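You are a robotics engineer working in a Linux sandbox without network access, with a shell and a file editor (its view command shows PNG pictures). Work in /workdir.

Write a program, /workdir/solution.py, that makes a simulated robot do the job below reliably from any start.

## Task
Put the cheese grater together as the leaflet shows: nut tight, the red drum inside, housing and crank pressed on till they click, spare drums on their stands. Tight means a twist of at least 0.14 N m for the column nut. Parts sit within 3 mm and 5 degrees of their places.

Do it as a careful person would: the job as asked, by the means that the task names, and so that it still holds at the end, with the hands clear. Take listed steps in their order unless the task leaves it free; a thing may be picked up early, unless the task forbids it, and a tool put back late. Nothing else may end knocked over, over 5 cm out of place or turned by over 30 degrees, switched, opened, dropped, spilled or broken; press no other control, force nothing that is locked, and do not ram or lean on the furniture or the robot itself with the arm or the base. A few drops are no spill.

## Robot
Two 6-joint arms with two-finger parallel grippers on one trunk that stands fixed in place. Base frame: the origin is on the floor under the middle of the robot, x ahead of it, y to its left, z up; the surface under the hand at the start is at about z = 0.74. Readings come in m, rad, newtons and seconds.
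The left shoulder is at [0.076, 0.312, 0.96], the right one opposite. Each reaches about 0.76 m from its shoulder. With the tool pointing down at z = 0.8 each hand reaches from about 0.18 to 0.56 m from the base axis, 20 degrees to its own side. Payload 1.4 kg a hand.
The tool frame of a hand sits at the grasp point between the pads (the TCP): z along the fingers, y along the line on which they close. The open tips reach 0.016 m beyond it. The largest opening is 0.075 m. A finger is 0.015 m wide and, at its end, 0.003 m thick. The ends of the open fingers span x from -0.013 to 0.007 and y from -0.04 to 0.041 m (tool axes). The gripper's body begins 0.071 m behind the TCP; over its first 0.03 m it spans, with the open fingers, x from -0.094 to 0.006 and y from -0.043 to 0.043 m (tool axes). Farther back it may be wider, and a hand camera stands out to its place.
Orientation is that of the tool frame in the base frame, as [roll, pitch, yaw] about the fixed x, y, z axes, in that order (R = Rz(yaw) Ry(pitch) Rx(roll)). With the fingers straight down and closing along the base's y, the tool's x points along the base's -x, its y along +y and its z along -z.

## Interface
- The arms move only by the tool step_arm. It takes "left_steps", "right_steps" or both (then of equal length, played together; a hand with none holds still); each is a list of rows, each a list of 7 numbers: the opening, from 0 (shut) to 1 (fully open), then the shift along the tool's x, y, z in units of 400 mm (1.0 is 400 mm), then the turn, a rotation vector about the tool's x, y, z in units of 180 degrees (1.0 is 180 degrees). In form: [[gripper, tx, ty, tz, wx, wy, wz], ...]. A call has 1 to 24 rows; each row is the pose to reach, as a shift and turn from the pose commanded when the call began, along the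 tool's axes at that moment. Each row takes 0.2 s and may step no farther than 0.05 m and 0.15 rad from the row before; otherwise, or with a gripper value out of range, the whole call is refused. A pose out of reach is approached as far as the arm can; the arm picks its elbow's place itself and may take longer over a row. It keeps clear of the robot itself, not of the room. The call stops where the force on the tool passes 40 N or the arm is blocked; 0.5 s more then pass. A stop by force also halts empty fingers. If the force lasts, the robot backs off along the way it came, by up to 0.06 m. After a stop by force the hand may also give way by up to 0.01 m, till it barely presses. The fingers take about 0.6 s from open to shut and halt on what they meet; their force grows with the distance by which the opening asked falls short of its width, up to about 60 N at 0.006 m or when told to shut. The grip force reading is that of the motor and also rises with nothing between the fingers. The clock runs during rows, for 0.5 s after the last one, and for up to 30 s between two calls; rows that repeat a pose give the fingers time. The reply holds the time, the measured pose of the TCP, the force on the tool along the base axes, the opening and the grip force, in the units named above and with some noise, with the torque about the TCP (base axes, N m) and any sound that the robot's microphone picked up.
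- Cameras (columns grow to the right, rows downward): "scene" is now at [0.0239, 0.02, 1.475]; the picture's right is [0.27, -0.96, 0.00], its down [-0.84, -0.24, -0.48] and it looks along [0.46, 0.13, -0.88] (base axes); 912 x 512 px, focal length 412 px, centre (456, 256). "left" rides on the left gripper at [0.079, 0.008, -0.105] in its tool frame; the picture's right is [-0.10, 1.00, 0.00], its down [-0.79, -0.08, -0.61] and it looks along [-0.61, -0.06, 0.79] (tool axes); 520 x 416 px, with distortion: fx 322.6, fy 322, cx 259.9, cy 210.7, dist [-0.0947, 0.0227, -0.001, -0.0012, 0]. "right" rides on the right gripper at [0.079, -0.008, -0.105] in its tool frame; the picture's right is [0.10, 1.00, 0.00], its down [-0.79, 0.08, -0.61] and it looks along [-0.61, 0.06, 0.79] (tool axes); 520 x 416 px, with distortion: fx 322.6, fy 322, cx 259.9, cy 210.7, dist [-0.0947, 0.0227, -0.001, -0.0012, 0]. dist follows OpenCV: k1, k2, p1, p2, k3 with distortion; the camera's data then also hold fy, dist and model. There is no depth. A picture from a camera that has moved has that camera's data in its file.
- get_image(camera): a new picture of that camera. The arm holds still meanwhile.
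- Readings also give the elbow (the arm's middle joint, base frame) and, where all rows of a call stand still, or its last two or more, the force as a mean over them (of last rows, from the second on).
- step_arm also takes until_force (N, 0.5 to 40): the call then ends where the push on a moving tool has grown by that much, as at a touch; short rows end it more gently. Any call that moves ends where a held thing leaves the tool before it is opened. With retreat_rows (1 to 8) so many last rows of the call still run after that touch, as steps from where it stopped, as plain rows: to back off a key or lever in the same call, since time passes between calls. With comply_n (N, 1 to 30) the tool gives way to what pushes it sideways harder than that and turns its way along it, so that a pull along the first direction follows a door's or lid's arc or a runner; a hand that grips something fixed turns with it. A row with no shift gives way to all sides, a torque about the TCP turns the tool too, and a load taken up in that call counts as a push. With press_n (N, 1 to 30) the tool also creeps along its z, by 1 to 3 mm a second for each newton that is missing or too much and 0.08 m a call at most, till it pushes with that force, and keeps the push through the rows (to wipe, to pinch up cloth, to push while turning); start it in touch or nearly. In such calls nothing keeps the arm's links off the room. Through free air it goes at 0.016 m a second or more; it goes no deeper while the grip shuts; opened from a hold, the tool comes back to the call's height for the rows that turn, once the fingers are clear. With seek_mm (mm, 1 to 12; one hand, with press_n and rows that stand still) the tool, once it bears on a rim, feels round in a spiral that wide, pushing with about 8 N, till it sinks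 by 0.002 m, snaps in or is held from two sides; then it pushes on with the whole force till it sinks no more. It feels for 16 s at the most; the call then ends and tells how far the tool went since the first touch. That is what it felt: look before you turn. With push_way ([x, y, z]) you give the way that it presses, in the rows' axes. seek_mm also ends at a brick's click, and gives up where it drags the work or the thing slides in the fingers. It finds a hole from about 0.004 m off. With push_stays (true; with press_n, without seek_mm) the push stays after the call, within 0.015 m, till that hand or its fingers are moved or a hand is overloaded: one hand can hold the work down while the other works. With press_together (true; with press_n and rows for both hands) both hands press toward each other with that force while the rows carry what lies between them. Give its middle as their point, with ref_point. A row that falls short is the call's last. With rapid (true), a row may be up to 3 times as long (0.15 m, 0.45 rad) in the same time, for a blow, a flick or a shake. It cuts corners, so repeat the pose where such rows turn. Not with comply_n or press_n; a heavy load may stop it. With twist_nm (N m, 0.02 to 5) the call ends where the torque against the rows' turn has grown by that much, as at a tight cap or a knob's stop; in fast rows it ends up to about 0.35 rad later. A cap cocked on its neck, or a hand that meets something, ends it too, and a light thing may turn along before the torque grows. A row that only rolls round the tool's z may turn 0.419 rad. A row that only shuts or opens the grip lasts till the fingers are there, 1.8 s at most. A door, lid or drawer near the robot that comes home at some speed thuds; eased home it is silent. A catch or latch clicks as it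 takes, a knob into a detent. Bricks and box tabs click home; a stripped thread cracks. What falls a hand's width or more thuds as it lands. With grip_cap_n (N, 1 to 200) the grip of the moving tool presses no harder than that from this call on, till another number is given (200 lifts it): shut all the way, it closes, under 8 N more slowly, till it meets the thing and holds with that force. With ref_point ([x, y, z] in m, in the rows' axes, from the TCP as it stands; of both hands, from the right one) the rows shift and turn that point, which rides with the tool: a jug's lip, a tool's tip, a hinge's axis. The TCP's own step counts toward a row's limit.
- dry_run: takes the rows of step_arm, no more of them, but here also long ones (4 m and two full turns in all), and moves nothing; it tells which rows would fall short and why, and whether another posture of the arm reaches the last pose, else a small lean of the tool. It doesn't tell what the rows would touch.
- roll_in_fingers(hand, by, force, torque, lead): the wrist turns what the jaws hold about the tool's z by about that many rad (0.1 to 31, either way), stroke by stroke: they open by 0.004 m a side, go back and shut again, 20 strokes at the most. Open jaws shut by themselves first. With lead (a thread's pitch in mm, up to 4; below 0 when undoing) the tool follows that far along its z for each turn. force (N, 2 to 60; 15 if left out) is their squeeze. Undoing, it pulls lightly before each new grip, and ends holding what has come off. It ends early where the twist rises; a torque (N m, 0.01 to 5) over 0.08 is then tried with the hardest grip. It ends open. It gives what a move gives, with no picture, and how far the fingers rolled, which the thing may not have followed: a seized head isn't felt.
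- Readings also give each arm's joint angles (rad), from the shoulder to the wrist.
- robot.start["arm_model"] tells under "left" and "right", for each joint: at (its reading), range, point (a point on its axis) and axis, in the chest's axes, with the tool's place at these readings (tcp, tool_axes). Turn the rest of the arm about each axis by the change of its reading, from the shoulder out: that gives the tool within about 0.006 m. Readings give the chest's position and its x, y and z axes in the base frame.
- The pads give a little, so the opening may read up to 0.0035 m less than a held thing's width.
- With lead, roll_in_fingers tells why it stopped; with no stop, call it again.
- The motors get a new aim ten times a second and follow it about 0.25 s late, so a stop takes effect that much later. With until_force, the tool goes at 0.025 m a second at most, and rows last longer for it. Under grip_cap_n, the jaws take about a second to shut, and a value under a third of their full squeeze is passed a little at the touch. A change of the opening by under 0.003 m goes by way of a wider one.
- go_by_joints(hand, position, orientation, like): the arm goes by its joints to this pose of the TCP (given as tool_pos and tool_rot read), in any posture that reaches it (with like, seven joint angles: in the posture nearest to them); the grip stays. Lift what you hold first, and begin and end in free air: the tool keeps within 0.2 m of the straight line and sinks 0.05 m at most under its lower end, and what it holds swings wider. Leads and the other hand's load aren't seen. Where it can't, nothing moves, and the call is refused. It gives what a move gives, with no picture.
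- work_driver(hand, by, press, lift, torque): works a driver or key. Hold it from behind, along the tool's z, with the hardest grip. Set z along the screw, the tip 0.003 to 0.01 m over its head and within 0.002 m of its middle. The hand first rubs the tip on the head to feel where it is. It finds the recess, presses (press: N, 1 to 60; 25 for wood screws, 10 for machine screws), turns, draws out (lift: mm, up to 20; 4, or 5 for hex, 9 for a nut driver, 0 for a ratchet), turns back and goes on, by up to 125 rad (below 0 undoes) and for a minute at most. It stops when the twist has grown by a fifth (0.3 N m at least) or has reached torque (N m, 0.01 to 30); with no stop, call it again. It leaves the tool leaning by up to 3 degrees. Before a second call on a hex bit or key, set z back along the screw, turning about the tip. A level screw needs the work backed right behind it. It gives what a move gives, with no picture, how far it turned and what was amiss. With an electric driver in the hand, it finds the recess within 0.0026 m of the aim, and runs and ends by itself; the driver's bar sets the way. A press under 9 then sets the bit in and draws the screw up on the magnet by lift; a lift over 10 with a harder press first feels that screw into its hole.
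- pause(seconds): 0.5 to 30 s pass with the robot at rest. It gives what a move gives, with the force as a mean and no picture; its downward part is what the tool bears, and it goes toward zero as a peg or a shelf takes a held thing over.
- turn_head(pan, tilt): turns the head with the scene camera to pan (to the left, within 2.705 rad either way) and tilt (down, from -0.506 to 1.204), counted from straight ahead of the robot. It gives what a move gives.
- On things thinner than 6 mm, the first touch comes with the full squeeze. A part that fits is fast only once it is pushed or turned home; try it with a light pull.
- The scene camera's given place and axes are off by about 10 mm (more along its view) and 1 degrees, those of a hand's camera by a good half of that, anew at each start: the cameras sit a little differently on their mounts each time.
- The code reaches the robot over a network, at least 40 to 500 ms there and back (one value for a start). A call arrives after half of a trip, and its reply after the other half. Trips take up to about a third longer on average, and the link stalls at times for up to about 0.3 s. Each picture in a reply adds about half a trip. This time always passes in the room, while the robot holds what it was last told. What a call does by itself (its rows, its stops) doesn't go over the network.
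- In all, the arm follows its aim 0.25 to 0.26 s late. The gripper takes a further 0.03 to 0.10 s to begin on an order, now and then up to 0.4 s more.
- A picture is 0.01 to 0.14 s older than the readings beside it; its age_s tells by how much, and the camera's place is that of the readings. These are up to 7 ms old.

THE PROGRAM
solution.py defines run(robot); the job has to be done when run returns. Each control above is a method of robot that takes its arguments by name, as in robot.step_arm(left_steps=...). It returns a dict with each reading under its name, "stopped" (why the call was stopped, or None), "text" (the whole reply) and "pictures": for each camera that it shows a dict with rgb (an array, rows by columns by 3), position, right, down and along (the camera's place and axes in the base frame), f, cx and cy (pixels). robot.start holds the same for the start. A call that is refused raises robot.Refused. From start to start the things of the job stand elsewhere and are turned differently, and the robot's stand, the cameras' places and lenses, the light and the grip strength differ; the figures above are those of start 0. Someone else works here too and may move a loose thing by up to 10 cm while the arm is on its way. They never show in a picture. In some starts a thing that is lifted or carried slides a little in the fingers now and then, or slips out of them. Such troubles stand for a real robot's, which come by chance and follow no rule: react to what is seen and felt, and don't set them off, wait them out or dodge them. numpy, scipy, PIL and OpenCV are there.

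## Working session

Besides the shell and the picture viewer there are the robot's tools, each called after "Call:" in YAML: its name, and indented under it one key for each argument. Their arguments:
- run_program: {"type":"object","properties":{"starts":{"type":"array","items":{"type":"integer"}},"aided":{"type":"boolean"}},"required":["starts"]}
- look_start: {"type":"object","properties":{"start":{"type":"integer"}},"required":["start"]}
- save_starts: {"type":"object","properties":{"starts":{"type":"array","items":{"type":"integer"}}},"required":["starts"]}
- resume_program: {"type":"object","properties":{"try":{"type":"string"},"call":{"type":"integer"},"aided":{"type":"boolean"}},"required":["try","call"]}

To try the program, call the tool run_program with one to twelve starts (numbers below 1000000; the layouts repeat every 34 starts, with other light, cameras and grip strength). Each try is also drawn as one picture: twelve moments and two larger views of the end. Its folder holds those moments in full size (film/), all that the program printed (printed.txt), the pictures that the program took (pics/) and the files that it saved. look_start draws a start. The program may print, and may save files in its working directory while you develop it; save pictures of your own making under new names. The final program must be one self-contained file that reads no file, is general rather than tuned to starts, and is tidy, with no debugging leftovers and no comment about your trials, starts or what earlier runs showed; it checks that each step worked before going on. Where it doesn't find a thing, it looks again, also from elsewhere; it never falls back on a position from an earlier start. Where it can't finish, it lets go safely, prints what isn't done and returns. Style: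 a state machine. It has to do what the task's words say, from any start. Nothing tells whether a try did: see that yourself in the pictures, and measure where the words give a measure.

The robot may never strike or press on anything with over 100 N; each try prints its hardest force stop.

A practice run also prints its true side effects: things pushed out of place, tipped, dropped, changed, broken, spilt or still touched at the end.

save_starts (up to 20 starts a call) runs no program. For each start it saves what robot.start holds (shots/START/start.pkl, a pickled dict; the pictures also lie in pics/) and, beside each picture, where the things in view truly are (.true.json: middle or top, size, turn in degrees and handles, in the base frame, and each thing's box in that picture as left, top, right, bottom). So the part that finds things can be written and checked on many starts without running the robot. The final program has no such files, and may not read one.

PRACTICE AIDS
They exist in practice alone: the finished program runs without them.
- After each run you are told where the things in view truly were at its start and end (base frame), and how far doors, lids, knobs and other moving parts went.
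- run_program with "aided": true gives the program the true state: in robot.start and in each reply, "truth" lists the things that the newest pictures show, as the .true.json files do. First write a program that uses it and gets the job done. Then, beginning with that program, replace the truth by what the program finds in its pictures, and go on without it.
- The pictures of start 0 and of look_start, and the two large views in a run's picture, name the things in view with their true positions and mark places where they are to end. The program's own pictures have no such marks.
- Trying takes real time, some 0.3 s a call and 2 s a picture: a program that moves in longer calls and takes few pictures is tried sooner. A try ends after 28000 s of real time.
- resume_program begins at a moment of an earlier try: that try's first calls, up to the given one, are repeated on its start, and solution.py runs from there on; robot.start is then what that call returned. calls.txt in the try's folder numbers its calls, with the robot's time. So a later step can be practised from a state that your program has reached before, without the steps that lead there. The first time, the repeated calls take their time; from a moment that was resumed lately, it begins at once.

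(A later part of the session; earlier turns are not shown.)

```bash
cd /workdir && sed -n 1,520p solution.py
```

```text
"""Puts the cheese grater together as its leaflet shows.

Models of the parts are fitted to the edges in the pictures, and one filter keeps the poses of all things
together with the errors of arms and cameras. The state machine `Job` takes the leaflet's steps in order.
For each it finds the part, plans a grasp, picks, carries and fits it, and looks whether it is home.
After a mishap it frees the hands, looks again and retries.
"""

import re
from itertools import product

import cv2
import numpy as np
from scipy.linalg import block_diag
from scipy.spatial import cKDTree
from scipy.spatial.transform import Rotation

DEG = np.pi / 180
MM = 1e-3
EX, EY, EZ = np.eye(3)
HANDS = ("left", "right")


# ----------------------------------------------------------------------------
# Rigid motions
# ----------------------------------------------------------------------------

def unit(v):
    v = np.asarray(v, float)
    return v / (np.linalg.norm(v, axis=-1, keepdims=True) + 1e-12)


def norm(v):
    return float(np.linalg.norm(v))


def rot(w):
    return cv2.Rodrigues(np.asarray(w, float))[0]


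def rotvec(R):
    return Rotation.from_matrix(R[:3, :3]).as_rotvec()


def pose(p=(0, 0, 0), R=None):
    T = np.eye(4)
    T[:3, 3] = p
    if R is not None:
        T[:3, :3] = R
    return T


def inv(T):
    return pose(-T[:3, :3].T @ T[:3, 3], T[:3, :3].T)


def apply(T, pts):
    if T.ndim == 3:
        return pts @ T[:, :3, :3].transpose(0, 2, 1) + T[:, None, :3, 3]
    return np.asarray(pts, float) @ T[:3, :3].T + T[:3, 3]


def shifted(T, d):
    T = T.copy()
    T[..., :3, 3] += d
    return T


def turned(T, w, about):
    R = rot(w)
    return pose(about + R @ (T[:3, 3] - about), R @ T[:3, :3])


def gap(A, B):
    """Shift and turn, in the common frame, that lead from pose A to pose B."""
    return np.r_[B[:3, 3] - A[:3, 3], rotvec(B[:3, :3] @ A[:3, :3].T)]


def nudged(T, d):
    return pose(T[:3, 3] + d[:3], rot(d[3:]) @ T[:3, :3])


def carry(d):
    """Maps a small motion about one point to the same motion about a point that lies d away."""
    A = np.eye(6)
    A[:3, 3:] = [[0, d[2], -d[1]], [-d[2], 0, d[0]], [d[1], -d[0], 0]]
    return A


def both(R):
    """Applies a rotation to the shift and to the turn of a small motion."""
    A = np.zeros((6, 6))
    A[:3, :3] = A[3:, 3:] = R[:3, :3]
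    return A


def spread(shift, turn):
    """Covariance of a small motion, from deviations in mm and degrees."""
    return np.diag(np.r_[np.ones(3) * shift * MM, np.ones(3) * turn * DEG] ** 2)


def ramp(x, zero, one):
    return np.clip((x - zero) / (one - zero), 0, 1)


def wrap(a):
    return (a + np.pi) % (2 * np.pi) - np.pi


def frame_z(z, x_hint=None):
    """A rotation whose third column is z and whose first is near x_hint."""
    z = unit(z)
    if x_hint is None:
        x_hint = EX if abs(z[0]) < 0.9 else EY
    y = unit(np.cross(z, x_hint))
    return np.column_stack([np.cross(y, z), y, z])


# ----------------------------------------------------------------------------
# Arm kinematics
# ----------------------------------------------------------------------------

class Chain:
    """Forward and closed-form inverse kinematics of one arm, from its arm_model."""

    USED = [0, 1, 3, 4, 5, 6]

    def __init__(self, model, chest):
        back = pose(chest)
        points, axes = [], []
        for i in self.USED:
            a, p = unit(model["axis"][i]), np.array(model["point"][i])
            points.append(apply(back, p))
            axes.append(np.round(back[:3, :3] @ a))
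            back = back @ turned(np.eye(4), -a * model["at"][i], p)
        self.points, self.axes = np.array(points), np.array(axes)
        self.home = back @ pose(model["tcp"], np.array(model["tool_axes"]).T)
        self.home[:3, :3] = np.round(self.home[:3, :3])
        self.low, self.high = np.array(model["range"])[self.USED].T
        p = self.points
        wrist = np.array([p[5][0], p[0][1], p[5][2]])
        self.wrist_in_tool = apply(inv(self.home), wrist)
        self.upper, self.fore = norm(p[2] - p[1]), norm(p[3] - p[2])
        self.crook = np.arctan2(p[3][0] - p[2][0], p[3][2] - p[2][2])
        self.neck = wrist[2] - p[3][2]
        self.sign = self.axes[0][2]

    def links(self, q):
        T, out = np.eye(4), []
        for a, p, angle in zip(self.axes, self.points, q):
            R = rot(a * angle)
            T = T @ pose(p - R @ p, R)
            out.append(T)
        return out

    def forward(self, q):
        return self.links(q)[-1] @ self.home

    def elbow_and_wrist(self, q):
        """Places of the third and fourth joints for a stack of joint angles."""
        out = np.column_stack([np.cos(q[:, 0]), self.sign * np.sin(q[:, 0]), 0 * q[:, 0]])
        lean, slope = q[:, 1:2], q[:, 1:2] + q[:, 2:3] + self.crook
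        shoulder = self.points[1] + (self.points[1, 0] - self.points[0, 0]) * (out - EX)
        elbow = shoulder + self.upper * (np.sin(lean) * out + np.cos(lean) * EZ)
        return elbow, elbow + self.fore * (np.sin(slope) * out + np.cos(slope) * EZ)

    def jacobian(self, q):
        """Shift of the TCP and turn of the tool, in the base frame, per joint angle."""
        links = self.links(q)
        tcp = (links[-1] @ self.home)[:3, 3]
        axes = np.array([T[:3, :3] @ a for T, a in zip(links, self.axes)])
        points = np.array([apply(T, p) for T, p in zip(links, self.points)])
        return np.vstack([np.cross(axes, tcp - points).T, axes.T])

    def inverse(self, T):
        """Joint angles for a stack of tool poses, and the room (rad) left to the nearest limit."""
        T = np.asarray(T).reshape(-1, 4, 4)
        p = self.points
        w = T[:, :3, :3] @ self.wrist_in_tool + T[:, :3, 3]
        yaw = np.arctan2(w[:, 1] - p[0][1], w[:, 0] - p[0][0])
        c, s = np.cos(yaw), np.sin(yaw)
        x, z = T[:, :3, 0], T[:, :3, 2]
        z_out, z_side = c * z[:, 0] + s * z[:, 1], c * z[:, 1] - s * z[:, 0]
        pitch = np.arctan2(z_out, z[:, 2]) % (2 * np.pi)
        out = np.hypot(w[:, 0] - p[0][0], w[:, 1] - p[0][1]) - (p[1][0] - p[0][0]) - self.neck * np.sin(pitch)
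        up = w[:, 2] - p[1][2] - self.neck * np.cos(pitch)
        cos_bend = (out ** 2 + up ** 2 - self.upper ** 2 - self.fore ** 2) / (2 * self.upper * self.fore)
        bend = np.arccos(np.clip(cos_bend, -1, 1))
        lean = np.arctan2(out, up) - np.arctan2(self.fore * np.sin(bend), self.upper + self.fore * np.cos(bend))
        x_unrolled = np.column_stack([c * np.cos(pitch), s * np.cos(pitch), -np.sin(pitch)])
        roll = np.arctan2((np.cross(x_unrolled, x) * z).sum(1), (x_unrolled * x).sum(1))
        elbow = bend - self.crook
        q = np.column_stack([self.sign * yaw, lean, elbow, wrap(pitch - lean - elbow),
                             np.arccos(np.clip(self.sign * z_side, -1, 1)), self.sign * roll])
        room = np.minimum(q - self.low, self.high - q).min(1)
        stretch = np.where(cos_bend < 1, bend, -np.sqrt(2 * np.abs(cos_bend - 1)))
        return q, np.minimum(room, 0.7 * (stretch - 0.34))


# ----------------------------------------------------------------------------
# Meshes and the edges that they show
# ----------------------------------------------------------------------------

def lathe(profile, at=(0, 0, 0), R=None, sides=32):
    """Rings of a turned surface; profile rows are (radius, height) in mm, solid on their left."""
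    a = (np.arange(sides) + 0.5) * 2 * np.pi / sides
    rings = [np.column_stack([r * np.cos(a), r * np.sin(a), np.full(sides, z)]) for r, z in profile]
    return apply(pose(at, R), np.array(rings)) * MM, "sharp" if sides <= 8 else "round"


def loft(profile, at=(0, 0, 0), R=None):
    """Rings of a surface with rounded corners; rows are (half x, half y, corner radius, height)."""
    a = np.concatenate([(k + np.linspace(0, 1, 5)) * np.pi / 2 for k in range(4)])
    sx, sy = np.repeat([1, -1, -1, 1], 5), np.repeat([1, 1, -1, -1], 5)
    rings = [np.column_stack([sx * (hx - r) + r * np.cos(a), sy * (hy - r) + r * np.sin(a), np.full(20, z)])
             for hx, hy, r, z in profile]
    return apply(pose(at, R), np.array(rings)) * MM, "boxy"


def block(hx, hy, r, z0, z1, at=(0, 0, 0), R=None):
    return loft([(0, 0, 0, z0), (hx, hy, r, z0), (hx, hy, r, z1), (0, 0, 0, z1)], at, R)


class Mesh:
    """Triangles of a thing, and points along every edge of it that can show in a picture."""

    def __init__(self, surfaces, spacing=1.5 * MM):
        self.spacing = spacing
        vertices, triangles, edges = [], [], []
        for rings, kind in surfaces:
            n_rings, n = rings.shape[:2]
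            index = sum(map(len, vertices)) + np.arange(n_rings * n).reshape(n_rings, n)
            vertices.append(rings.reshape(-1, 3))
            after, index_after = np.roll(rings, -1, 1), np.roll(index, -1, 1)
            normal = unit(np.cross(after[1:] - rings[:-1], rings[1:] - after[:-1]) / MM ** 2)
            triangles.append(np.stack([index[:-1], index_after[:-1], index_after[1:]], -1).reshape(-1, 3))
            triangles.append(np.stack([index[:-1], index_after[1:], index[1:]], -1).reshape(-1, 3))
            closed = np.allclose(rings[0], rings[-1])
            for i in range(n_rings - 1):
                for k in range(n):
                    here = normal[i, k]
                    if i or closed:
                        below = normal[i - 1, k]
                        edges.append((index[i, k], index_after[i, k], here, below, here, below))
                    flanks = (np.zeros(3), np.zeros(3))
                    if kind == "sharp":
                        flanks = (here, normal[i, k - 1])
                    elif kind == "boxy" and k % 5 == 2 and norm(rings[i, k + 2] - rings[i, k - 2]) < 8 * MM:
                        flanks = (normal[i, k + 2], normal[i, k - 3])
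                    if here @ normal[i, k - 1] < 0.9999:
                        edges.append((index[i, k], index[i + 1, k], here, normal[i, k - 1], *flanks))
        self.vertices = v = np.vstack(vertices)
        t = np.vstack(triangles)
        self.triangles = t[np.linalg.norm(np.cross(v[t[:, 1]] - v[t[:, 0]], v[t[:, 2]] - v[t[:, 0]]), axis=1) > 1e-8]
        self.middle = (v.min(0) + v.max(0)) / 2
        self.radius = np.linalg.norm(v - self.middle, axis=1).max()
        a, b = np.array([e[:2] for e in edges]).T
        length = np.linalg.norm(v[b] - v[a], axis=1)
        run = np.cumsum(length)
        along = np.arange(spacing / 2, run[-1], spacing)
        e = np.searchsorted(run, along)
        self.ends, self.share = (a[e], b[e]), (1 - (run[e] - along) / length[e])[:, None]
        self.points = v[a[e]] + (v[b[e]] - v[a[e]]) * self.share
        self.tangents = unit(v[b[e]] - v[a[e]])
        self.flanks = np.array([edge[2:] for edge in edges], np.float32)[e]
        self.rank = (np.arange(len(e)) * 0.6180339887) % 1

    def skin(self, count):
        """Points strewn evenly over the surface, and its normals there."""
        rng = np.random.default_rng(0)
        corners = self.vertices[self.triangles]
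        normals = np.cross(corners[:, 1] - corners[:, 0], corners[:, 2] - corners[:, 0])
        area = np.linalg.norm(normals, axis=1)
        i = rng.choice(len(area), count, p=area / area.sum())
        return np.einsum("nk,nkj->nj", rng.dirichlet(np.ones(3), count), corners[i]), normals[i] / area[i, None]

    def outline(self, eye, spacing):
        """Edge points that face an eye (own axes), and which of them lie on a silhouette."""
        i = np.flatnonzero(self.rank < self.spacing / spacing)
        facing = np.einsum("nkj,nj->nk", self.flanks[i], unit(eye - self.points[i]))
        rim = facing[:, 0] * facing[:, 1] < 0
        keep = rim | (facing[:, 2:].min(1) > 0.05)
        return i[keep], rim[keep]

    def hides(self, T, pts, slack=0.8 * MM):
        """Which points (camera axes) lie behind this mesh, placed at T in the camera's axes."""
        hidden = np.zeros(len(pts), bool)
        middle, rays = apply(T, self.middle), unit(pts)
        far = np.linalg.norm(pts, axis=1)
        near = np.flatnonzero((middle @ middle - (rays @ middle) ** 2 < self.radius ** 2)
                              & (far > norm(middle) - self.radius))
        if not len(near):
            return hidden
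        a, b, c = apply(T, self.vertices)[self.triangles.T]
        bc = np.cross(b, c)
        det = (a * bc).sum(1)
        front = det < -1e-12
        a, b, c, det = a[front], b[front], c[front], det[front, None]
        probe = (pts[near] - slack * rays[near]).T.astype(np.float32)
        u, v, w = ((m / det).astype(np.float32) @ probe for m in (bc[front], np.cross(c, a), np.cross(a, b)))
        hidden[near] = ((u >= 0) & (v >= 0) & (w >= 0) & (u + v + w > 1)).any(0)
        return hidden


class Solid:
    """A prism with rounded corners, for clearances; sizes are given in mm."""

    def __init__(self, hx, hy, r, z0, z1, at=(0, 0, 0), R=None):
        self.T = pose(np.array(at) * MM, R) @ pose([0, 0, (z0 + z1) / 2 * MM])
        self.half, self.r = np.array([hx - r, hy - r, (z1 - z0) / 2]) * MM, r * MM

    def samples(self):
        """Points on the rims of the prism and round its waist."""
        a = (np.arange(12) + 0.5) * np.pi / 6
        ring = np.column_stack([np.cos(a), np.sin(a)])
        ring = self.r * ring + np.clip(1.5 * ring, -1, 1) * self.half[:2]
        return apply(self.T, [(*xy, z * self.half[2]) for z in (-1, 0, 1) for xy in ring])

    def beside(self, pts):
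        """Signed distance of points, given in the prism's own axes, from its outline in plan."""
        x, y = np.abs(pts[..., 0]) - self.half[0], np.abs(pts[..., 1]) - self.half[1]
        return np.sqrt(np.maximum(x, 0) ** 2 + np.maximum(y, 0) ** 2) + np.minimum(np.maximum(x, y), 0) - self.r

    def distance(self, pts):
        flat, z = self.beside(pts), np.abs(pts[..., 2]) - self.half[2]
        return np.sqrt(np.maximum(flat, 0) ** 2 + np.maximum(z, 0) ** 2) + np.minimum(np.maximum(flat, z), 0)


def rod(r, z0, z1, at=(0, 0, 0), R=None):
    return Solid(r, r, r, z0, z1, at, R)


# ----------------------------------------------------------------------------
# Pictures
# ----------------------------------------------------------------------------

def sample(image, uv):
    uv = np.asarray(uv, np.float32)
    flat = uv if uv.ndim == 3 else uv[None]
    out = cv2.remap(image, flat[..., 0], flat[..., 1], cv2.INTER_LINEAR, borderMode=cv2.BORDER_REPLICATE)
    return out if uv.ndim == 3 else out[0]


class View:
    """A picture with its lens, and its brightness and colour on a log scale."""

    def __init__(self, rgb, focal, centre, dist, camera):
        self.rgb, self.dist, self.camera = rgb, dist, camera
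        self.focal, self.centre = focal, centre
        self.size = np.array(rgb.shape[1::-1])
        self.maps, self.smaller = {}, {}
        smooth = cv2.GaussianBlur(self.rgb.astype(np.float32), (0, 0), 0.6)
        r, g, b = np.log(smooth + 8).transpose(2, 0, 1)
        self.tone = np.dstack([0.35 * r + 0.45 * g + 0.2 * b, r - g, g - b])
        local = cv2.GaussianBlur(smooth, (0, 0), 3) + 16
        self.gain = 1 / np.linalg.norm(local, axis=2)
        hue = local * self.gain[..., None]
        slopes = (cv2.Scharr(smooth, cv2.CV_32F, *order, scale=1 / 32) for order in ((1, 0), (0, 1)))
        self.du, self.dv = (4 * d - 3 * hue * (d * hue).sum(2, keepdims=True) for d in slopes)

    @classmethod
    def of(cls, picture, camera, rows=None):
        focal = np.array([picture["f"], picture.get("fy", picture["f"])]) + camera.lens.error[0]
        centre = np.array([picture["cx"], picture["cy"]]) - 0.5 + camera.lens.error[1:]
        return cls(np.asarray(picture["rgb"])[:rows], focal, centre, picture.get("dist", [0] * 5), camera)

    def shrunk(self, n):
        if n > 1 and n not in self.smaller:
            w, h = self.size // n
            rgb = cv2.resize(self.rgb[:h * n, :w * n], (int(w), int(h)), interpolation=cv2.INTER_AREA)
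            self.smaller[n] = View(rgb, self.focal / n, (self.centre + 0.5) / n - 0.5, self.dist, self.camera)
        return self.smaller.get(n, self)

    @property
    def T(self):
        return self.camera.T

    def project(self, pts):
        """Pixels of points given in the camera's axes."""
        pts = np.asarray(pts)
        xy = np.clip(pts[..., :2] / np.maximum(pts[..., 2:], 1e-3), -3, 3)
        x, y = xy[..., 0], xy[..., 1]
        k1, k2, p1, p2, k3 = self.dist
        rr = x * x + y * y
        gain = 1 + rr * (k1 + rr * (k2 + rr * k3))
        return np.stack([x * gain + 2 * p1 * x * y + p2 * (rr + 2 * x * x),
                         y * gain + 2 * p2 * x * y + p1 * (rr + 2 * y * y)], -1) * self.focal + self.centre

    def rays(self, uv):
        """Directions, in the camera's axes and with z = 1, in which pixels look."""
        uv = np.asarray(uv, float)
        xy = (uv - self.centre) / self.focal
        one = np.ones(xy.shape[:-1] + (1,))
        for _ in range(5):
            xy = xy + (uv - self.project(np.concatenate([xy, one], -1))) / self.focal
        return np.concatenate([xy, one], -1)

    def pixel(self, pts):
        return self.project(apply(inv(self.T), pts))

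    def on_plane(self, uv, z):
        d = self.rays(uv) @ self.T[:3, :3].T
        return self.T[:3, 3] + d * ((z - self.T[2, 3]) / d[..., 2:])

    def shows(self, uv, border=4):
        return ((uv > border) & (uv < self.size - 1 - border)).all(-1)

    def colours(self):
        """Brightness, redness and yellowness beside those of the board."""
        return (self.tone - self.camera.cast.astype(np.float32)).transpose(2, 0, 1)

    def mask(self, z, test):
        """The pixels that look at points of a level plane which pass a test."""
        uv = np.stack(np.meshgrid(np.arange(1, self.size[0], 3), np.arange(1, self.size[1], 3)), -1)
        ok = test(self.on_plane(uv, z)) & (self.rays(uv) @ self.T[2, :3] * (z - self.T[2, 3]) > 0)
        return cv2.resize(ok.astype(np.uint8), self.rgb.shape[1::-1], interpolation=cv2.INTER_NEAREST)

    def edges_across(self, uv, normal, reach, count=4):
        """Offsets (pixels) and strengths of the clearest edges along short lines across a contour."""
        steps = np.arange(-reach - 3, reach + 3.1, 0.5)
        line = uv[:, None] + steps[None, :, None] * normal[:, None]
        tangent = normal[:, None, ::-1] * [1, -1]
        slope = sum(sample(self.du, line + s * tangent) * normal[:, None, :1]
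                    + sample(self.dv, line + s * tangent) * normal[:, None, 1:] for s in (-1.5, 0, 1.5)) / 3
        slope = np.linalg.norm(slope, axis=2)
        slope = (slope[:, :-2] + 2 * slope[:, 1:-1] + slope[:, 2:]) / 4
        before, here, after = slope[:, 4:-6], slope[:, 5:-5], slope[:, 6:-4]
        sharp = here - 0.8 * np.minimum(slope[:, :-10], slope[:, 10:])
        sharp = sharp * sample(self.gain, line[:, 6:-6])
        sharp = np.where((here >= before) & (here > after), np.maximum(sharp, 0), 0)
        best = np.argsort(-sharp, axis=1)[:, :count]
        before, here, after, sharp = (np.take_along_axis(m, best, 1) for m in (before, here, after, sharp))
        fine = 0.25 * (after - before) / np.maximum(2 * here - before - after, 1e-9)
        return steps[6:-6][best] + np.clip(fine, -0.25, 0.25), sharp ** 2 / (sharp ** 2 + 0.025 ** 2)

    def edge_maps(self, spread):
        """For eight directions, how clear an edge lies within a few pixels of each place."""
        if spread not in self.maps:
            uu, uv, vv = ((a * b).sum(2) for a, b in ((self.du, self.du), (self.du, self.dv), (self.dv, self.dv)))
            uu, uv, vv = (cv2.GaussianBlur(m, (0, 0), 0.6) for m in (uu, uv, vv))
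            slope = np.sqrt(np.hypot(uu - vv, 2 * uv))
            sharp = (slope - 0.8 * cv2.erode(slope, np.ones((5, 5), np.uint8))) * self.gain
            strength = sharp ** 2 / (sharp ** 2 + 0.035 ** 2)
            angle = 0.5 * np.arctan2(2 * uv, uu - vv)
            disc = cv2.getStructuringElement(cv2.MORPH_ELLIPSE, (2 * spread + 1,) * 2)
            maps = []
            for k in range(8):
                agree = np.cos(angle - np.float32(k * np.pi / 8)) ** 2
                agree = agree * agree
                m = cv2.GaussianBlur(cv2.dilate(strength * agree * agree * agree, disc), (0, 0), 0.4 + 0.4 * spread)
                maps.append(m - 0.5 * cv2.blur(m, (12 + 6 * spread + 1,) * 2))
            self.maps[spread] = np.array(maps, np.float32)
        return self.maps[spread]

    def match(self, uv, normal, shifts, spread=2, weight=None):
        """How well a contour lies on the picture's edges at each of some shifts."""
        way = np.round(np.arctan2(normal[:, 1], normal[:, 0]) * 8 / np.pi).astype(int) % 8
        at = np.round(uv).astype(np.int32)[None] + np.asarray(shifts, np.int32)[:, None]
        u, v = np.clip(at[..., 0], 0, self.size[0] - 1), np.clip(at[..., 1], 0, self.size[1] - 1)
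        found = self.edge_maps(spread)[way, v, u]
        found[(u != at[..., 0]) | (v != at[..., 1])] = 0.15
        return np.average(found, axis=1, weights=weight)


def square(reach, step):
    line = np.arange(-(reach // step), reach // step + 1) * step
    return np.stack(np.meshgrid(line, line), -1).reshape(-1, 2)


def rivals(uv, normal, pitch):
    """Offsets across a contour of the model edges beside each of its points, and their presence."""
    far, i = cKDTree(uv).query(uv, min(12, len(uv)), distance_upper_bound=9)
    found = np.isfinite(far)
    i = np.where(found, i, 0)
    d = uv[i] - uv[:, None]
    across = (d * normal[:, None]).sum(2)
    along = np.abs(d[..., 0] * normal[:, None, 1] - d[..., 1] * normal[:, None, 0])
    parallel = (normal[i] * normal[:, None]).sum(2) ** 2 > 0.8
    return across, found & parallel & (along < 0.9 * pitch) & (np.abs(across) > 0.3 + 0.1 * along)


def pull(offsets, strengths, beside, sigma):
    """How far the picture's edges draw each contour point, and how surely."""
    across, present = beside
    own = np.exp(-0.5 * (offsets / sigma) ** 2)
    nearest = np.where(present[:, None], (offsets[..., None] - across[:, None]) ** 2, 1e4).min(2)
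    mine = 1 / (1 + np.exp(np.clip((offsets ** 2 - nearest) / sigma ** 2, -30, 30)))
    w = strengths * own * mine
    total = w.sum(1)
    return (w * offsets).sum(1) / (total + 1e-9), total / ((strengths * own).sum(1) + 0.25)


# ----------------------------------------------------------------------------
# The kit: shapes in mm, each in its own axes with z up from its underside
# ----------------------------------------------------------------------------

TABLE = 0.74
ALONG_X = rot(EY * np.pi / 2)
ON_X, ON_Y, ANY = (0, 180), (90, 270), range(0, 360, 15)


class Grip:
    """A place for the pads, the headings of the line on which they close, and the width there.

    depth is how far from the fingertips the place lies; headings count about the z of `axes`.
    A grip that is not `firm` serves to move a part on the board, but not to fit it.
    """

    def __init__(self, at, headings, width, depth, cost=0.0, axes=None, firm=True):
        self.T, self.headings, self.firm = pose(np.array(at) * MM, axes), headings, firm
        self.width, self.depth, self.cost = width * MM, depth * MM, cost

    def hand(self, heading, lean, flip):
        R = rot(EZ * (heading - 90) * DEG) @ rot(EY * (180 - lean) * DEG) @ rot(EZ * np.pi * flip)
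        return self.T @ pose(R=R) @ pose([0.2 * self.depth, 0, self.depth - 16 * MM])


class Kind:
    """A shape: its mesh, its solids, its symmetry about z and the ways it can lie.
```

Call:
run_program:
  starts: [330,331,332,333,334,335,336,337,338,339]

```text
start 330: the program ran to its end; ended at 964 s after 483 calls; force stops 0; side effects: none; picture: runs/039_start330/film.png
truly, at the start (base frame, m): grater column middle [0.381, 0.08, 0.795], turned -93.0 degrees; coarse drum middle [0.407, 0.232, 0.784], turned 82.0 degrees; fine drum middle [0.538, 0.21, 0.802], turned -173.0 degrees; medium drum middle [0.493, 0.387, 0.802], turned -4.0 degrees; feed chute middle [0.353, -0.321, 0.779], turned -112.0 degrees; food pusher middle [0.501, 0.524, 0.761], turned 5.0 degrees; catch cup middle [0.369, 0.475, 0.766], turned 52.0 degrees; column nut middle [0.435, 0.022, 0.761], turned 144.0 degrees; grater housing middle [0.565, -0.192, 0.801], turned -172.0 degrees; grater crank middle [0.399, -0.216, 0.763], turned 0.0 degrees; grater board middle [0.497, 0.012, 0.759], turned -90.0 degrees; grater base middle [0.552, 0.012, 0.768], turned -90.0 degrees; green napkin middle [0.45, 0.683, 0.76], its own corners [[0.471, 0.668, 0.74], [0.433, 0.562, 0.741], [0.496, 0.643, 0.751], [0.432, 0.826, 0.741]], 18% lying open
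truly, at the end (base frame, m): grater column middle [0.557, -0.043, 0.809], turned -90.0 degrees; coarse drum middle [0.516, -0.047, 0.883], turned 179.0 degrees; fine drum middle [0.596, 0.108, 0.816], turned 170.0 degrees; medium drum middle [0.595, 0.039, 0.816], turned 31.0 degrees; feed chute middle [0.516, -0.043, 0.946], turned -90.0 degrees; food pusher middle [0.516, -0.043, 0.955], turned -91.0 degrees; catch cup middle [0.515, 0.036, 0.792], turned 15.0 degrees; column nut middle [0.598, -0.043, 0.781], turned -140.0 degrees; grater housing middle [0.516, -0.046, 0.881], turned -90.0 degrees; grater crank middle [0.518, -0.112, 0.856], turned -5.0 degrees
The grater is assembled.

start 331: the program ran to its end; ended at 755 s after 328 calls; force stops 0; side effects: none; picture: runs/039_start331/film.png
truly, at the start (base frame, m): grater column middle [0.44, -0.313, 0.795], turned -172.0 degrees; coarse drum middle [0.357, 0.182, 0.784], turned 5.0 degrees; fine drum middle [0.314, 0.077, 0.802], turned -41.0 degrees; medium drum middle [0.57, 0.34, 0.802], turned -47.0 degrees; feed chute middle [0.371, -0.48, 0.777], turned 36.0 degrees; food pusher middle [0.362, 0.381, 0.793], turned 17.0 degrees; catch cup middle [0.5, 0.21, 0.778], turned 89.0 degrees; column nut middle [0.305, -0.326, 0.761], turned -160.0 degrees; grater housing middle [0.557, -0.32, 0.801], turned -136.0 degrees; grater crank middle [0.349, -0.266, 0.763], turned 0.0 degrees; grater board middle [0.447, -0.038, 0.759], turned -90.0 degrees; grater base middle [0.502, -0.038, 0.768], turned -90.0 degrees
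truly, at the end (base frame, m): grater column middle [0.505, -0.094, 0.809], turned -91.0 degrees; coarse drum middle [0.464, -0.098, 0.883], turned 179.0 degrees; fine drum middle [0.545, 0.056, 0.816], turned -60.0 degrees; medium drum middle [0.545, -0.014, 0.816], turned 16.0 degrees; feed chute middle [0.464, -0.094, 0.946], turned 89.0 degrees; food pusher middle [0.464, -0.094, 0.955], turned -91.0 degrees; catch cup middle [0.465, -0.015, 0.792], turned 93.0 degrees; column nut middle [0.546, -0.095, 0.781], turned 179.0 degrees; grater housing middle [0.464, -0.097, 0.881], turned -91.0 degrees; grater crank middle [0.467, -0.163, 0.857], turned -5.0 degrees
The grater is assembled.

start 332: the program ran to its end; ended at 833 s after 367 calls; force stops 0; side effects: none; picture: runs/039_start332/film.png
truly, at the start (base frame, m): grater column middle [0.508, -0.233, 0.795], turned -90.0 degrees; coarse drum middle [0.357, 0.182, 0.784], turned 74.0 degrees; fine drum middle [0.447, 0.324, 0.802], turned -163.0 degrees; medium drum middle [0.447, 0.223, 0.802], turned 19.0 degrees; feed chute middle [0.434, -0.398, 0.779], turned -166.0 degrees; food pusher middle [0.316, 0.288, 0.793], turned -59.0 degrees; catch cup middle [0.535, 0.355, 0.778], turned 69.0 degrees; column nut middle [0.35, -0.115, 0.761], turned 20.0 degrees; grater housing middle [0.532, -0.346, 0.801], turned -90.0 degrees; grater crank middle [0.349, -0.266, 0.763], turned 0.0 degrees; grater board middle [0.447, -0.038, 0.759], turned -90.0 degrees; grater base middle [0.502, -0.038, 0.768], turned -90.0 degrees
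truly, at the end (base frame, m): grater column middle [0.506, -0.093, 0.809], turned -90.0 degrees; coarse drum middle [0.465, -0.098, 0.883], turned -180.0 degrees; fine drum middle [0.544, 0.057, 0.816], turned 170.0 degrees; medium drum middle [0.545, -0.014, 0.816], turned -23.0 degrees; feed chute middle [0.465, -0.093, 0.946], turned -89.0 degrees; food pusher middle [0.465, -0.093, 0.955], turned -88.0 degrees; catch cup middle [0.465, -0.014, 0.792], turned 55.0 degrees; column nut middle [0.547, -0.094, 0.781], turned 37.0 degrees; grater housing middle [0.465, -0.096, 0.881], turned -90.0 degrees; grater crank middle [0.468, -0.162, 0.856], turned -3.0 degrees; green napkin middle [0.4, 0.633, 0.76], its own corners [[0.421, 0.618, 0.74], [0.383, 0.512, 0.741], [0.446, 0.593, 0.751], [0.382, 0.777, 0.741]], 18% lying open
Trouble: the chute is not seen in the hand.
Trouble: something is in the right hand's way.
Trouble: something is in the right hand's way.
The grater is assembled.

start 333: the program ran to its end; ended at 1101 s after 516 calls; force stops 0; side effects: none; picture: runs/039_start333/film.png
truly, at the start (base frame, m): grater column middle [0.558, -0.133, 0.795], turned -90.0 degrees; coarse drum middle [0.407, 0.282, 0.784], turned 41.0 degrees; fine drum middle [0.539, 0.25, 0.802], turned -85.0 degrees; medium drum middle [0.584, 0.447, 0.802], turned 156.0 degrees; feed chute middle [0.464, -0.362, 0.779], turned -36.0 degrees; food pusher middle [0.422, 0.159, 0.793], turned -31.0 degrees; catch cup middle [0.312, 0.242, 0.772], turned 53.0 degrees; column nut middle [0.41, 0.087, 0.761], turned 129.0 degrees; grater housing middle [0.478, -0.256, 0.801], turned 11.0 degrees; grater crank middle [0.399, -0.166, 0.763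], turned 0.0 degrees; grater board middle [0.497, 0.062, 0.759], turned -90.0 degrees; grater base middle [0.552, 0.062, 0.768], turned -90.0 degrees
truly, at the end (base frame, m): grater column middle [0.552, 0.005, 0.809], turned -92.0 degrees; coarse drum middle [0.511, 0.002, 0.883], turned 178.0 degrees; fine drum middle [0.595, 0.154, 0.816], turned -108.0 degrees; medium drum middle [0.592, 0.084, 0.816], turned -150.0 degrees; feed chute middle [0.511, 0.006, 0.946], turned -92.0 degrees; food pusher middle [0.512, 0.005, 0.955], turned -92.0 degrees; catch cup middle [0.513, 0.086, 0.792], turned 64.0 degrees; column nut middle [0.593, 0.003, 0.781], turned -34.0 degrees; grater housing middle [0.511, 0.003, 0.881], turned -92.0 degrees; grater crank middle [0.513, -0.063, 0.857], turned -6.0 degrees
The grater is assembled.

start 334: the program ran to its end; ended at 976 s after 399 calls; force stops 0; side effects: none; picture: runs/039_start334/film.png
truly, at the start (base frame, m): grater column middle [0.426, -0.326, 0.795], turned 166.0 degrees; coarse drum middle [0.357, 0.332, 0.784], turned 74.0 degrees; fine drum middle [0.29, 0.462, 0.802], turned 127.0 degrees; medium drum middle [0.559, 0.503, 0.802], turned -143.0 degrees; feed chute middle [0.4, -0.205, 0.779], turned 137.0 degrees; food pusher middle [0.449, 0.579, 0.781], turned -87.0 degrees; catch cup middle [0.345, 0.572, 0.766], turned -19.0 degrees; column nut middle [0.259, -0.074, 0.749], turned -8.0 degrees; grater housing middle [0.566, -0.237, 0.801], turned 46.0 degrees; grater crank middle [0.35, -0.116, 0.763], turned 0.0 degrees; green napkin middle [0.399, 0.783, 0.76], its own corners [[0.421, 0.768, 0.74], [0.383, 0.663, 0.741], [0.446, 0.743, 0.751], [0.382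, 0.927, 0.741]], 18% lying open
truly, at the end (base frame, m): grater column middle [0.507, 0.057, 0.809], turned -90.0 degrees; coarse drum middle [0.466, 0.053, 0.883], turned 180.0 degrees; fine drum middle [0.546, 0.208, 0.816], turned -61.0 degrees; medium drum middle [0.546, 0.137, 0.816], turned -122.0 degrees; feed chute middle [0.466, 0.057, 0.946], turned 89.0 degrees; food pusher middle [0.466, 0.057, 0.955], turned -91.0 degrees; catch cup middle [0.466, 0.136, 0.792], turned -156.0 degrees; column nut middle [0.549, 0.057, 0.781], turned -74.0 degrees; grater housing middle [0.466, 0.055, 0.881], turned -90.0 degrees; grater crank middle [0.471, -0.011, 0.857], turned -2.0 degrees
Trouble: the blue drum is not seen in the hand.
Trouble: the chute is not where it was.
The grater is assembled.

start 335: the program ran to its end; ended at 1182 s after 461 calls; force stops 0; side effects: none; picture: runs/039_start335/film.png
truly, at the start (base frame, m): grater column middle [0.558, -0.183, 0.795], turned -90.0 degrees; coarse drum middle [0.407, 0.232, 0.784], turned 61.0 degrees; fine drum middle [0.412, 0.051, 0.802], turned 115.0 degrees; medium drum middle [0.524, 0.478, 0.79], turned -65.0 degrees; feed chute middle [0.503, -0.319, 0.779], turned -104.0 degrees; food pusher middle [0.393, 0.428, 0.793], turned 120.0 degrees; catch cup middle [0.598, 0.279, 0.778], turned -96.0 degrees; column nut middle [0.487, -0.397, 0.761], turned -167.0 degrees; grater housing middle [0.582, -0.296, 0.801], turned -90.0 degrees; grater crank middle [0.399, -0.216, 0.763], turned 0.0 degrees; green napkin middle [0.45, 0.683, 0.76], its own corners [[0.471, 0.668, 0.74], [0.433, 0.562, 0.741], [0.496, 0.643, 0.751], [0.432, 0.826, 0.741]], 18% lying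 open
truly, at the end (base frame, m): grater column middle [0.557, -0.044, 0.809], turned -90.0 degrees; coarse drum middle [0.516, -0.048, 0.883], turned 179.0 degrees; fine drum middle [0.596, 0.107, 0.816], turned 138.0 degrees; medium drum middle [0.596, 0.037, 0.816], turned 12.0 degrees; feed chute middle [0.516, -0.043, 0.946], turned -91.0 degrees; food pusher middle [0.516, -0.043, 0.955], turned 89.0 degrees; catch cup middle [0.515, 0.035, 0.792], turned 138.0 degrees; column nut middle [0.598, -0.044, 0.781], turned -18.0 degrees; grater housing middle [0.516, -0.046, 0.881], turned -91.0 degrees; grater crank middle [0.52, -0.112, 0.857], turned -4.0 degrees
The grater is assembled.

start 336: the program ran to its end; ended at 755 s after 334 calls; force stops 0; side effects: none; picture: runs/039_start336/film.png
truly, at the start (base frame, m): grater column middle [0.473, -0.133, 0.795], turned -122.0 degrees; coarse drum middle [0.307, 0.332, 0.784], turned 3.0 degrees; fine drum middle [0.457, 0.314, 0.802], turned 22.0 degrees; medium drum middle [0.275, 0.452, 0.802], turned -83.0 degrees; feed chute middle [0.287, -0.338, 0.775], turned -175.0 degrees; food pusher middle [0.425, 0.621, 0.761], turned -166.0 degrees; catch cup middle [0.46, 0.475, 0.778], turned 97.0 degrees; column nut middle [0.239, -0.229, 0.761], turned 153.0 degrees; grater housing middle [0.426, -0.244, 0.801], turned 5.0 degrees; grater crank middle [0.299, -0.116, 0.763], turned 0.0 degrees; grater board middle [0.397, 0.112, 0.759], turned -90.0 degrees; grater base middle [0.452, 0.112, 0.768], turned -90.0 degrees; green napkin middle [0.35, 0.783, 0.76], its own corners [[0.371, 0.768, 0.74], [0.333, 0.662, 0.741], [0.396, 0.743, 0.751], [0.332, 0.927, 0.741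]], 18% lying open
truly, at the end (base frame, m): grater column middle [0.458, 0.058, 0.809], turned -90.0 degrees; coarse drum middle [0.417, 0.053, 0.883], turned 179.0 degrees; fine drum middle [0.497, 0.208, 0.816], turned -1.0 degrees; medium drum middle [0.496, 0.139, 0.816], turned -143.0 degrees; feed chute middle [0.417, 0.058, 0.946], turned -92.0 degrees; food pusher middle [0.416, 0.058, 0.955], turned 88.0 degrees; catch cup middle [0.416, 0.136, 0.792], turned 44.0 degrees; column nut middle [0.499, 0.057, 0.781], turned -51.0 degrees; grater housing middle [0.417, 0.054, 0.881], turned -91.0 degrees; grater crank middle [0.418, -0.011, 0.857], turned -7.0 degrees; green napkin middle [0.354, 0.783, 0.759], its own corners [[0.373, 0.771, 0.74], [0.358, 0.663, 0.741], [0.406, 0.751, 0.741], [0.332, 0.926, 0.741]], 19% lying open
The grater is assembled.

start 337: the program ran to its end; ended at 808 s after 357 calls; force stops 0; side effects: none; picture: runs/039_start337/film.png
truly, at the start (base frame, m): grater column middle [0.458, -0.133, 0.795], turned -90.0 degrees; coarse drum middle [0.307, 0.282, 0.784], turned 54.0 degrees; fine drum middle [0.323, 0.005, 0.802], turned 94.0 degrees; medium drum middle [0.32, 0.597, 0.767], turned 176.0 degrees; feed chute middle [0.304, -0.352, 0.779], turned 122.0 degrees; food pusher middle [0.517, 0.551, 0.764], turned -151.0 degrees; catch cup middle [0.518, 0.367, 0.778], turned 31.0 degrees; column nut middle [0.243, -0.238, 0.761], turned 0.0 degrees; grater housing middle [0.497, -0.285, 0.801], turned -173.0 degrees; grater crank middle [0.299, -0.166, 0.763], turned 0.0 degrees; green napkin middle [0.35, 0.733, 0.76], its own corners [[0.371, 0.718, 0.74], [0.333, 0.612, 0.741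], [0.396, 0.693, 0.751], [0.332, 0.877, 0.741]], 18% lying open; grater board middle [0.397, 0.062, 0.759], turned -90.0 degrees; grater base middle [0.452, 0.062, 0.768], turned -90.0 degrees
truly, at the end (base frame, m): grater column middle [0.457, 0.008, 0.809], turned -90.0 degrees; coarse drum middle [0.416, 0.003, 0.883], turned 179.0 degrees; fine drum middle [0.496, 0.158, 0.816], turned 68.0 degrees; medium drum middle [0.496, 0.088, 0.816], turned 130.0 degrees; feed chute middle [0.416, 0.008, 0.946], turned -91.0 degrees; food pusher middle [0.416, 0.008, 0.955], turned -90.0 degrees; catch cup middle [0.416, 0.087, 0.792], turned -18.0 degrees; column nut middle [0.498, 0.007, 0.781], turned 31.0 degrees; grater housing middle [0.416, 0.005, 0.881], turned -91.0 degrees; grater crank middle [0.416, -0.061, 0.856], turned -12.0 degrees; green napkin middle [0.35, 0.733, 0.76], its own corners [[0.371, 0.718, 0.74], [0.333, 0.612, 0.741], [0.396, 0.693, 0.751], [0.332, 0.877, 0.741]], 18% lying open
The grater is assembled.

start 338: the program ran to its end; ended at 974 s after 462 calls; force stops 0; side effects: none; picture: runs/039_start338/film.png
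truly, at the start (base frame, m): grater column middle [0.4, 0.018, 0.795], turned -16.0 degrees; coarse drum middle [0.407, 0.232, 0.784], turned 79.0 degrees; fine drum middle [0.481, 0.248, 0.802], turned -93.0 degrees; medium drum middle [0.62, 0.308, 0.802], turned 125.0 degrees; feed chute middle [0.432, -0.297, 0.779], turned 151.0 degrees; food pusher middle [0.416, 0.349, 0.793], turned -123.0 degrees; catch cup middle [0.451, 0.435, 0.778], turned -36.0 degrees; column nut middle [0.528, -0.162, 0.761], turned -56.0 degrees; grater housing middle [0.533, -0.38, 0.801], turned -12.0 degrees; grater crank middle [0.399, -0.216, 0.763], turned 0.0 degrees; grater board middle [0.497, 0.012, 0.759], turned -90.0 degrees; green napkin middle [0.45, 0.683, 0.76], its own corners [[0.471, 0.668, 0.74], [0.433, 0.562, 0.741], [0.496, 0.643, 0.751], [0.432, 0.826, 0.741]], 18% lying open; grater base middle [0.552, 0.012, 0.768], turned -90.0 degrees
truly, at the end (base frame, m): grater column middle [0.557, -0.042, 0.809], turned -90.0 degrees; coarse drum middle [0.516, -0.047, 0.883], turned 179.0 degrees; fine drum middle [0.596, 0.109, 0.816], turned -116.0 degrees; medium drum middle [0.595, 0.039, 0.816], turned 151.0 degrees; feed chute middle [0.516, -0.043, 0.946], turned 89.0 degrees; food pusher middle [0.516, -0.042, 0.955], turned -91.0 degrees; catch cup middle [0.515, 0.037, 0.792], turned -72.0 degrees; column nut middle [0.598, -0.042, 0.781], turned 116.0 degrees; grater housing middle [0.516, -0.046, 0.881], turned -91.0 degrees; grater crank middle [0.519, -0.111, 0.857], turned -3.0 degrees
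The grater is assembled.

start 339: the program ran to its end; ended at 958 s after 351 calls; force stops 0; side effects: none; picture: runs/039_start339/film.png
truly, at the start (base frame, m): grater column middle [0.441, -0.069, 0.795], turned 73.0 degrees; coarse drum middle [0.307, 0.332, 0.784], turned 4.0 degrees; fine drum middle [0.276, 0.218, 0.802], turned 170.0 degrees; medium drum middle [0.507, 0.431, 0.802], turned 77.0 degrees; feed chute middle [0.293, -0.34, 0.774], turned -167.0 degrees; catch cup middle [0.416, 0.397, 0.778], turned 130.0 degrees; column nut middle [0.457, -0.261, 0.761], turned -4.0 degrees; grater housing middle [0.448, -0.183, 0.801], turned 11.0 degrees; grater crank middle [0.299, -0.116, 0.763], turned 0.0 degrees; grater board middle [0.397, 0.112, 0.759], turned -90.0 degrees; grater base middle [0.452, 0.112, 0.768], turned -90.0 degrees; grater leaflet middle [0.748, 0.127, 0.873], turned -82.0 degrees
truly, at the end (base frame, m): grater column middle [0.458, 0.057, 0.809], turned -90.0 degrees; coarse drum middle [0.417, 0.052, 0.883], turned 179.0 degrees; fine drum middle [0.496, 0.209, 0.816], turned 152.0 degrees; medium drum middle [0.497, 0.139, 0.816], turned 45.0 degrees; feed chute middle [0.417, 0.057, 0.946], turned -91.0 degrees; food pusher middle [0.417, 0.057, 0.955], turned 89.0 degrees; catch cup middle [0.416, 0.137, 0.792], turned 76.0 degrees; column nut middle [0.499, 0.057, 0.781], turned 124.0 degrees; grater housing middle [0.417, 0.054, 0.881], turned -91.0 degrees; grater crank middle [0.413, -0.012, 0.856], turned -178.0 degrees; green napkin middle [0.35, 0.783, 0.76], its own corners [[0.371, 0.768, 0.74], [0.333, 0.662, 0.741], [0.396, 0.743, 0.751], [0.332, 0.927, 0.741]], 18%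 lying open
Trouble: the crank is not where it was.
The grater is assembled.
```

View /workdir/runs/039_start332/film.png

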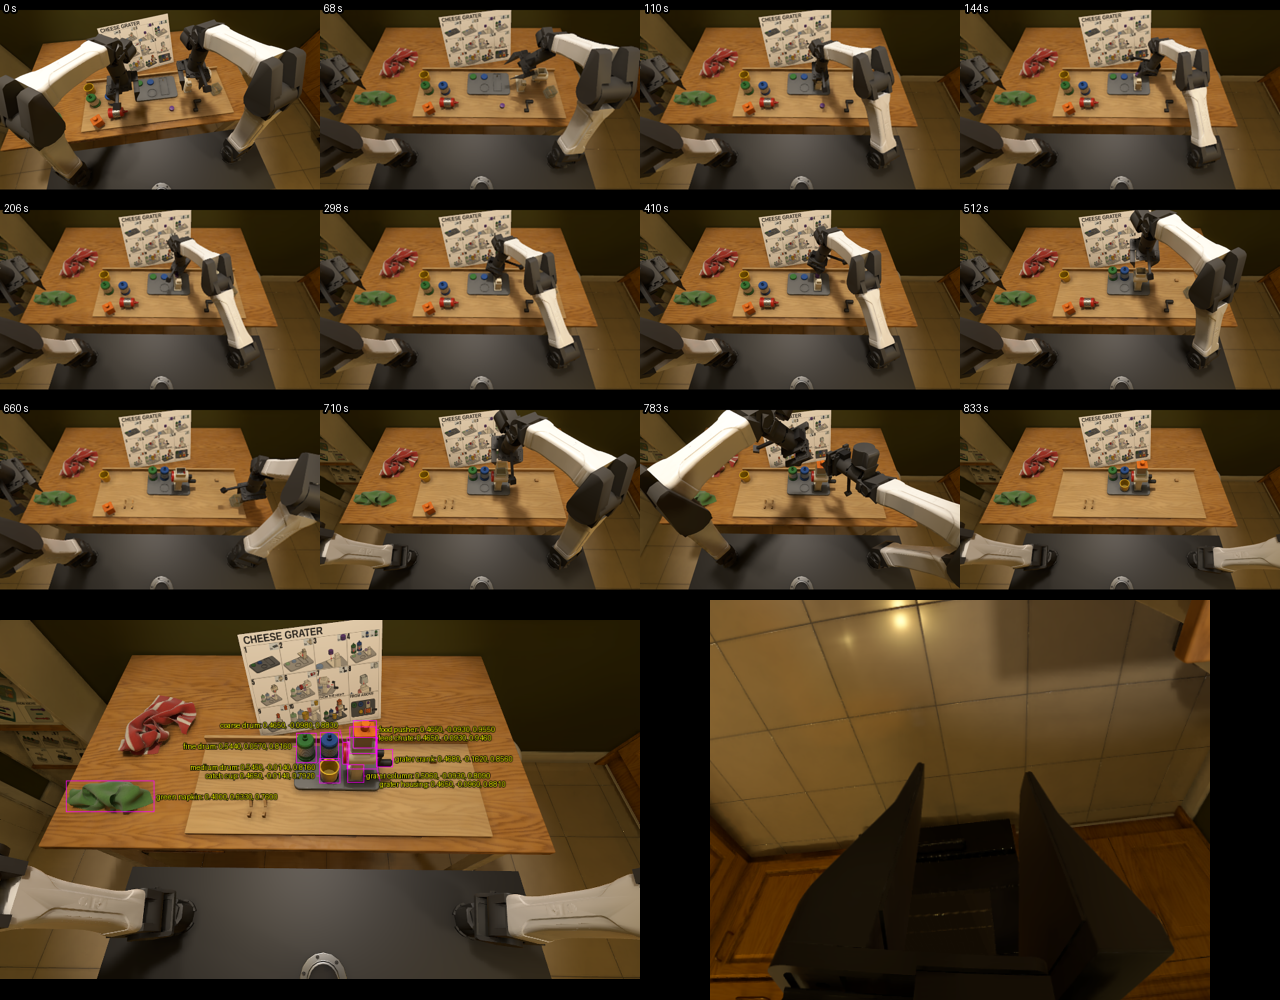

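```bash
cd /workdir; ls runs/039_start332 | head; sed -n 1,12p runs/039_start332/calls.txt | cut -c1-300; grep -n -i -E "click|thud|crack" runs/039_start33*/calls.txt | cut -c1-200 | head -40; cat dev/sum.py
```

```text
calls.txt
film
film.png
pics
printed.txt
solution.py
1 0.8 s go_by_joints
2 1.7 s go_by_joints
3 5.7 s step_arm
4 7.0 s turn_head
5 7.1 s get_image
6 42.7 s step_arm
7 43.8 s step_arm
8 43.9 s get_image
9 47.5 s step_arm
10 47.7 s get_image
11 51.6 s step_arm
12 51.8 s get_image
"""sum.py [n runs | prefix]: one line per part"""
import sys,glob,re,os
a=sys.argv[1] if len(sys.argv)>1 else sorted(os.listdir('/workdir/runs'))[-1][:3]
os.system('date')
for r in sorted(glob.glob(f'/workdir/runs/{a}*')):
    print('####',os.path.basename(r)); o=''; dabs=0; part='-'
    if not os.path.exists(r+'/o.txt'): print(open(r+'/printed.txt').read()[-600:]); continue
    for l in open(r+'/o.txt'):
        m=re.match(r'== #(\d+) t=(\d+).*cpu=\d+ (\w+) ?(.*)',l)
        if m:
            n,t,s,p=m.groups()
            if s=='choose': o+=(' d%d'%dabs if dabs else '')+' |'; dabs=0
            elif p!=part: part=p; o+=' %s#%s'%(p[:3].upper(),n)
            if s=='search': o+=' search'
        elif 'plan ' in l: w=l.split(); o+=' %s%s%s'%(w[1][0],w[3],'' if 'seat True' in l else '*')
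        elif '> to' in l: dabs+=1
        elif 'misfit' in l: w=l.split(); o+=' (%s,%s)'%(w[1],w[3])
        elif 'PRINT' in l: o+=' [#%s %s]'%(n,l[6:].replace('Trouble: ','').replace('; the commanded pose is now the measured one','').strip()[:90])
        elif 'heard' in l: o+=' <%s>'%re.search(r"heard: ([^']*)",l).group(1)
        elif 'NOTE stopped' in l: o+=' <stop%s>'%l.split()[0]
        elif 'Error' in l: o+=' !!'+l.strip()
    print(o,'t=',t)
```

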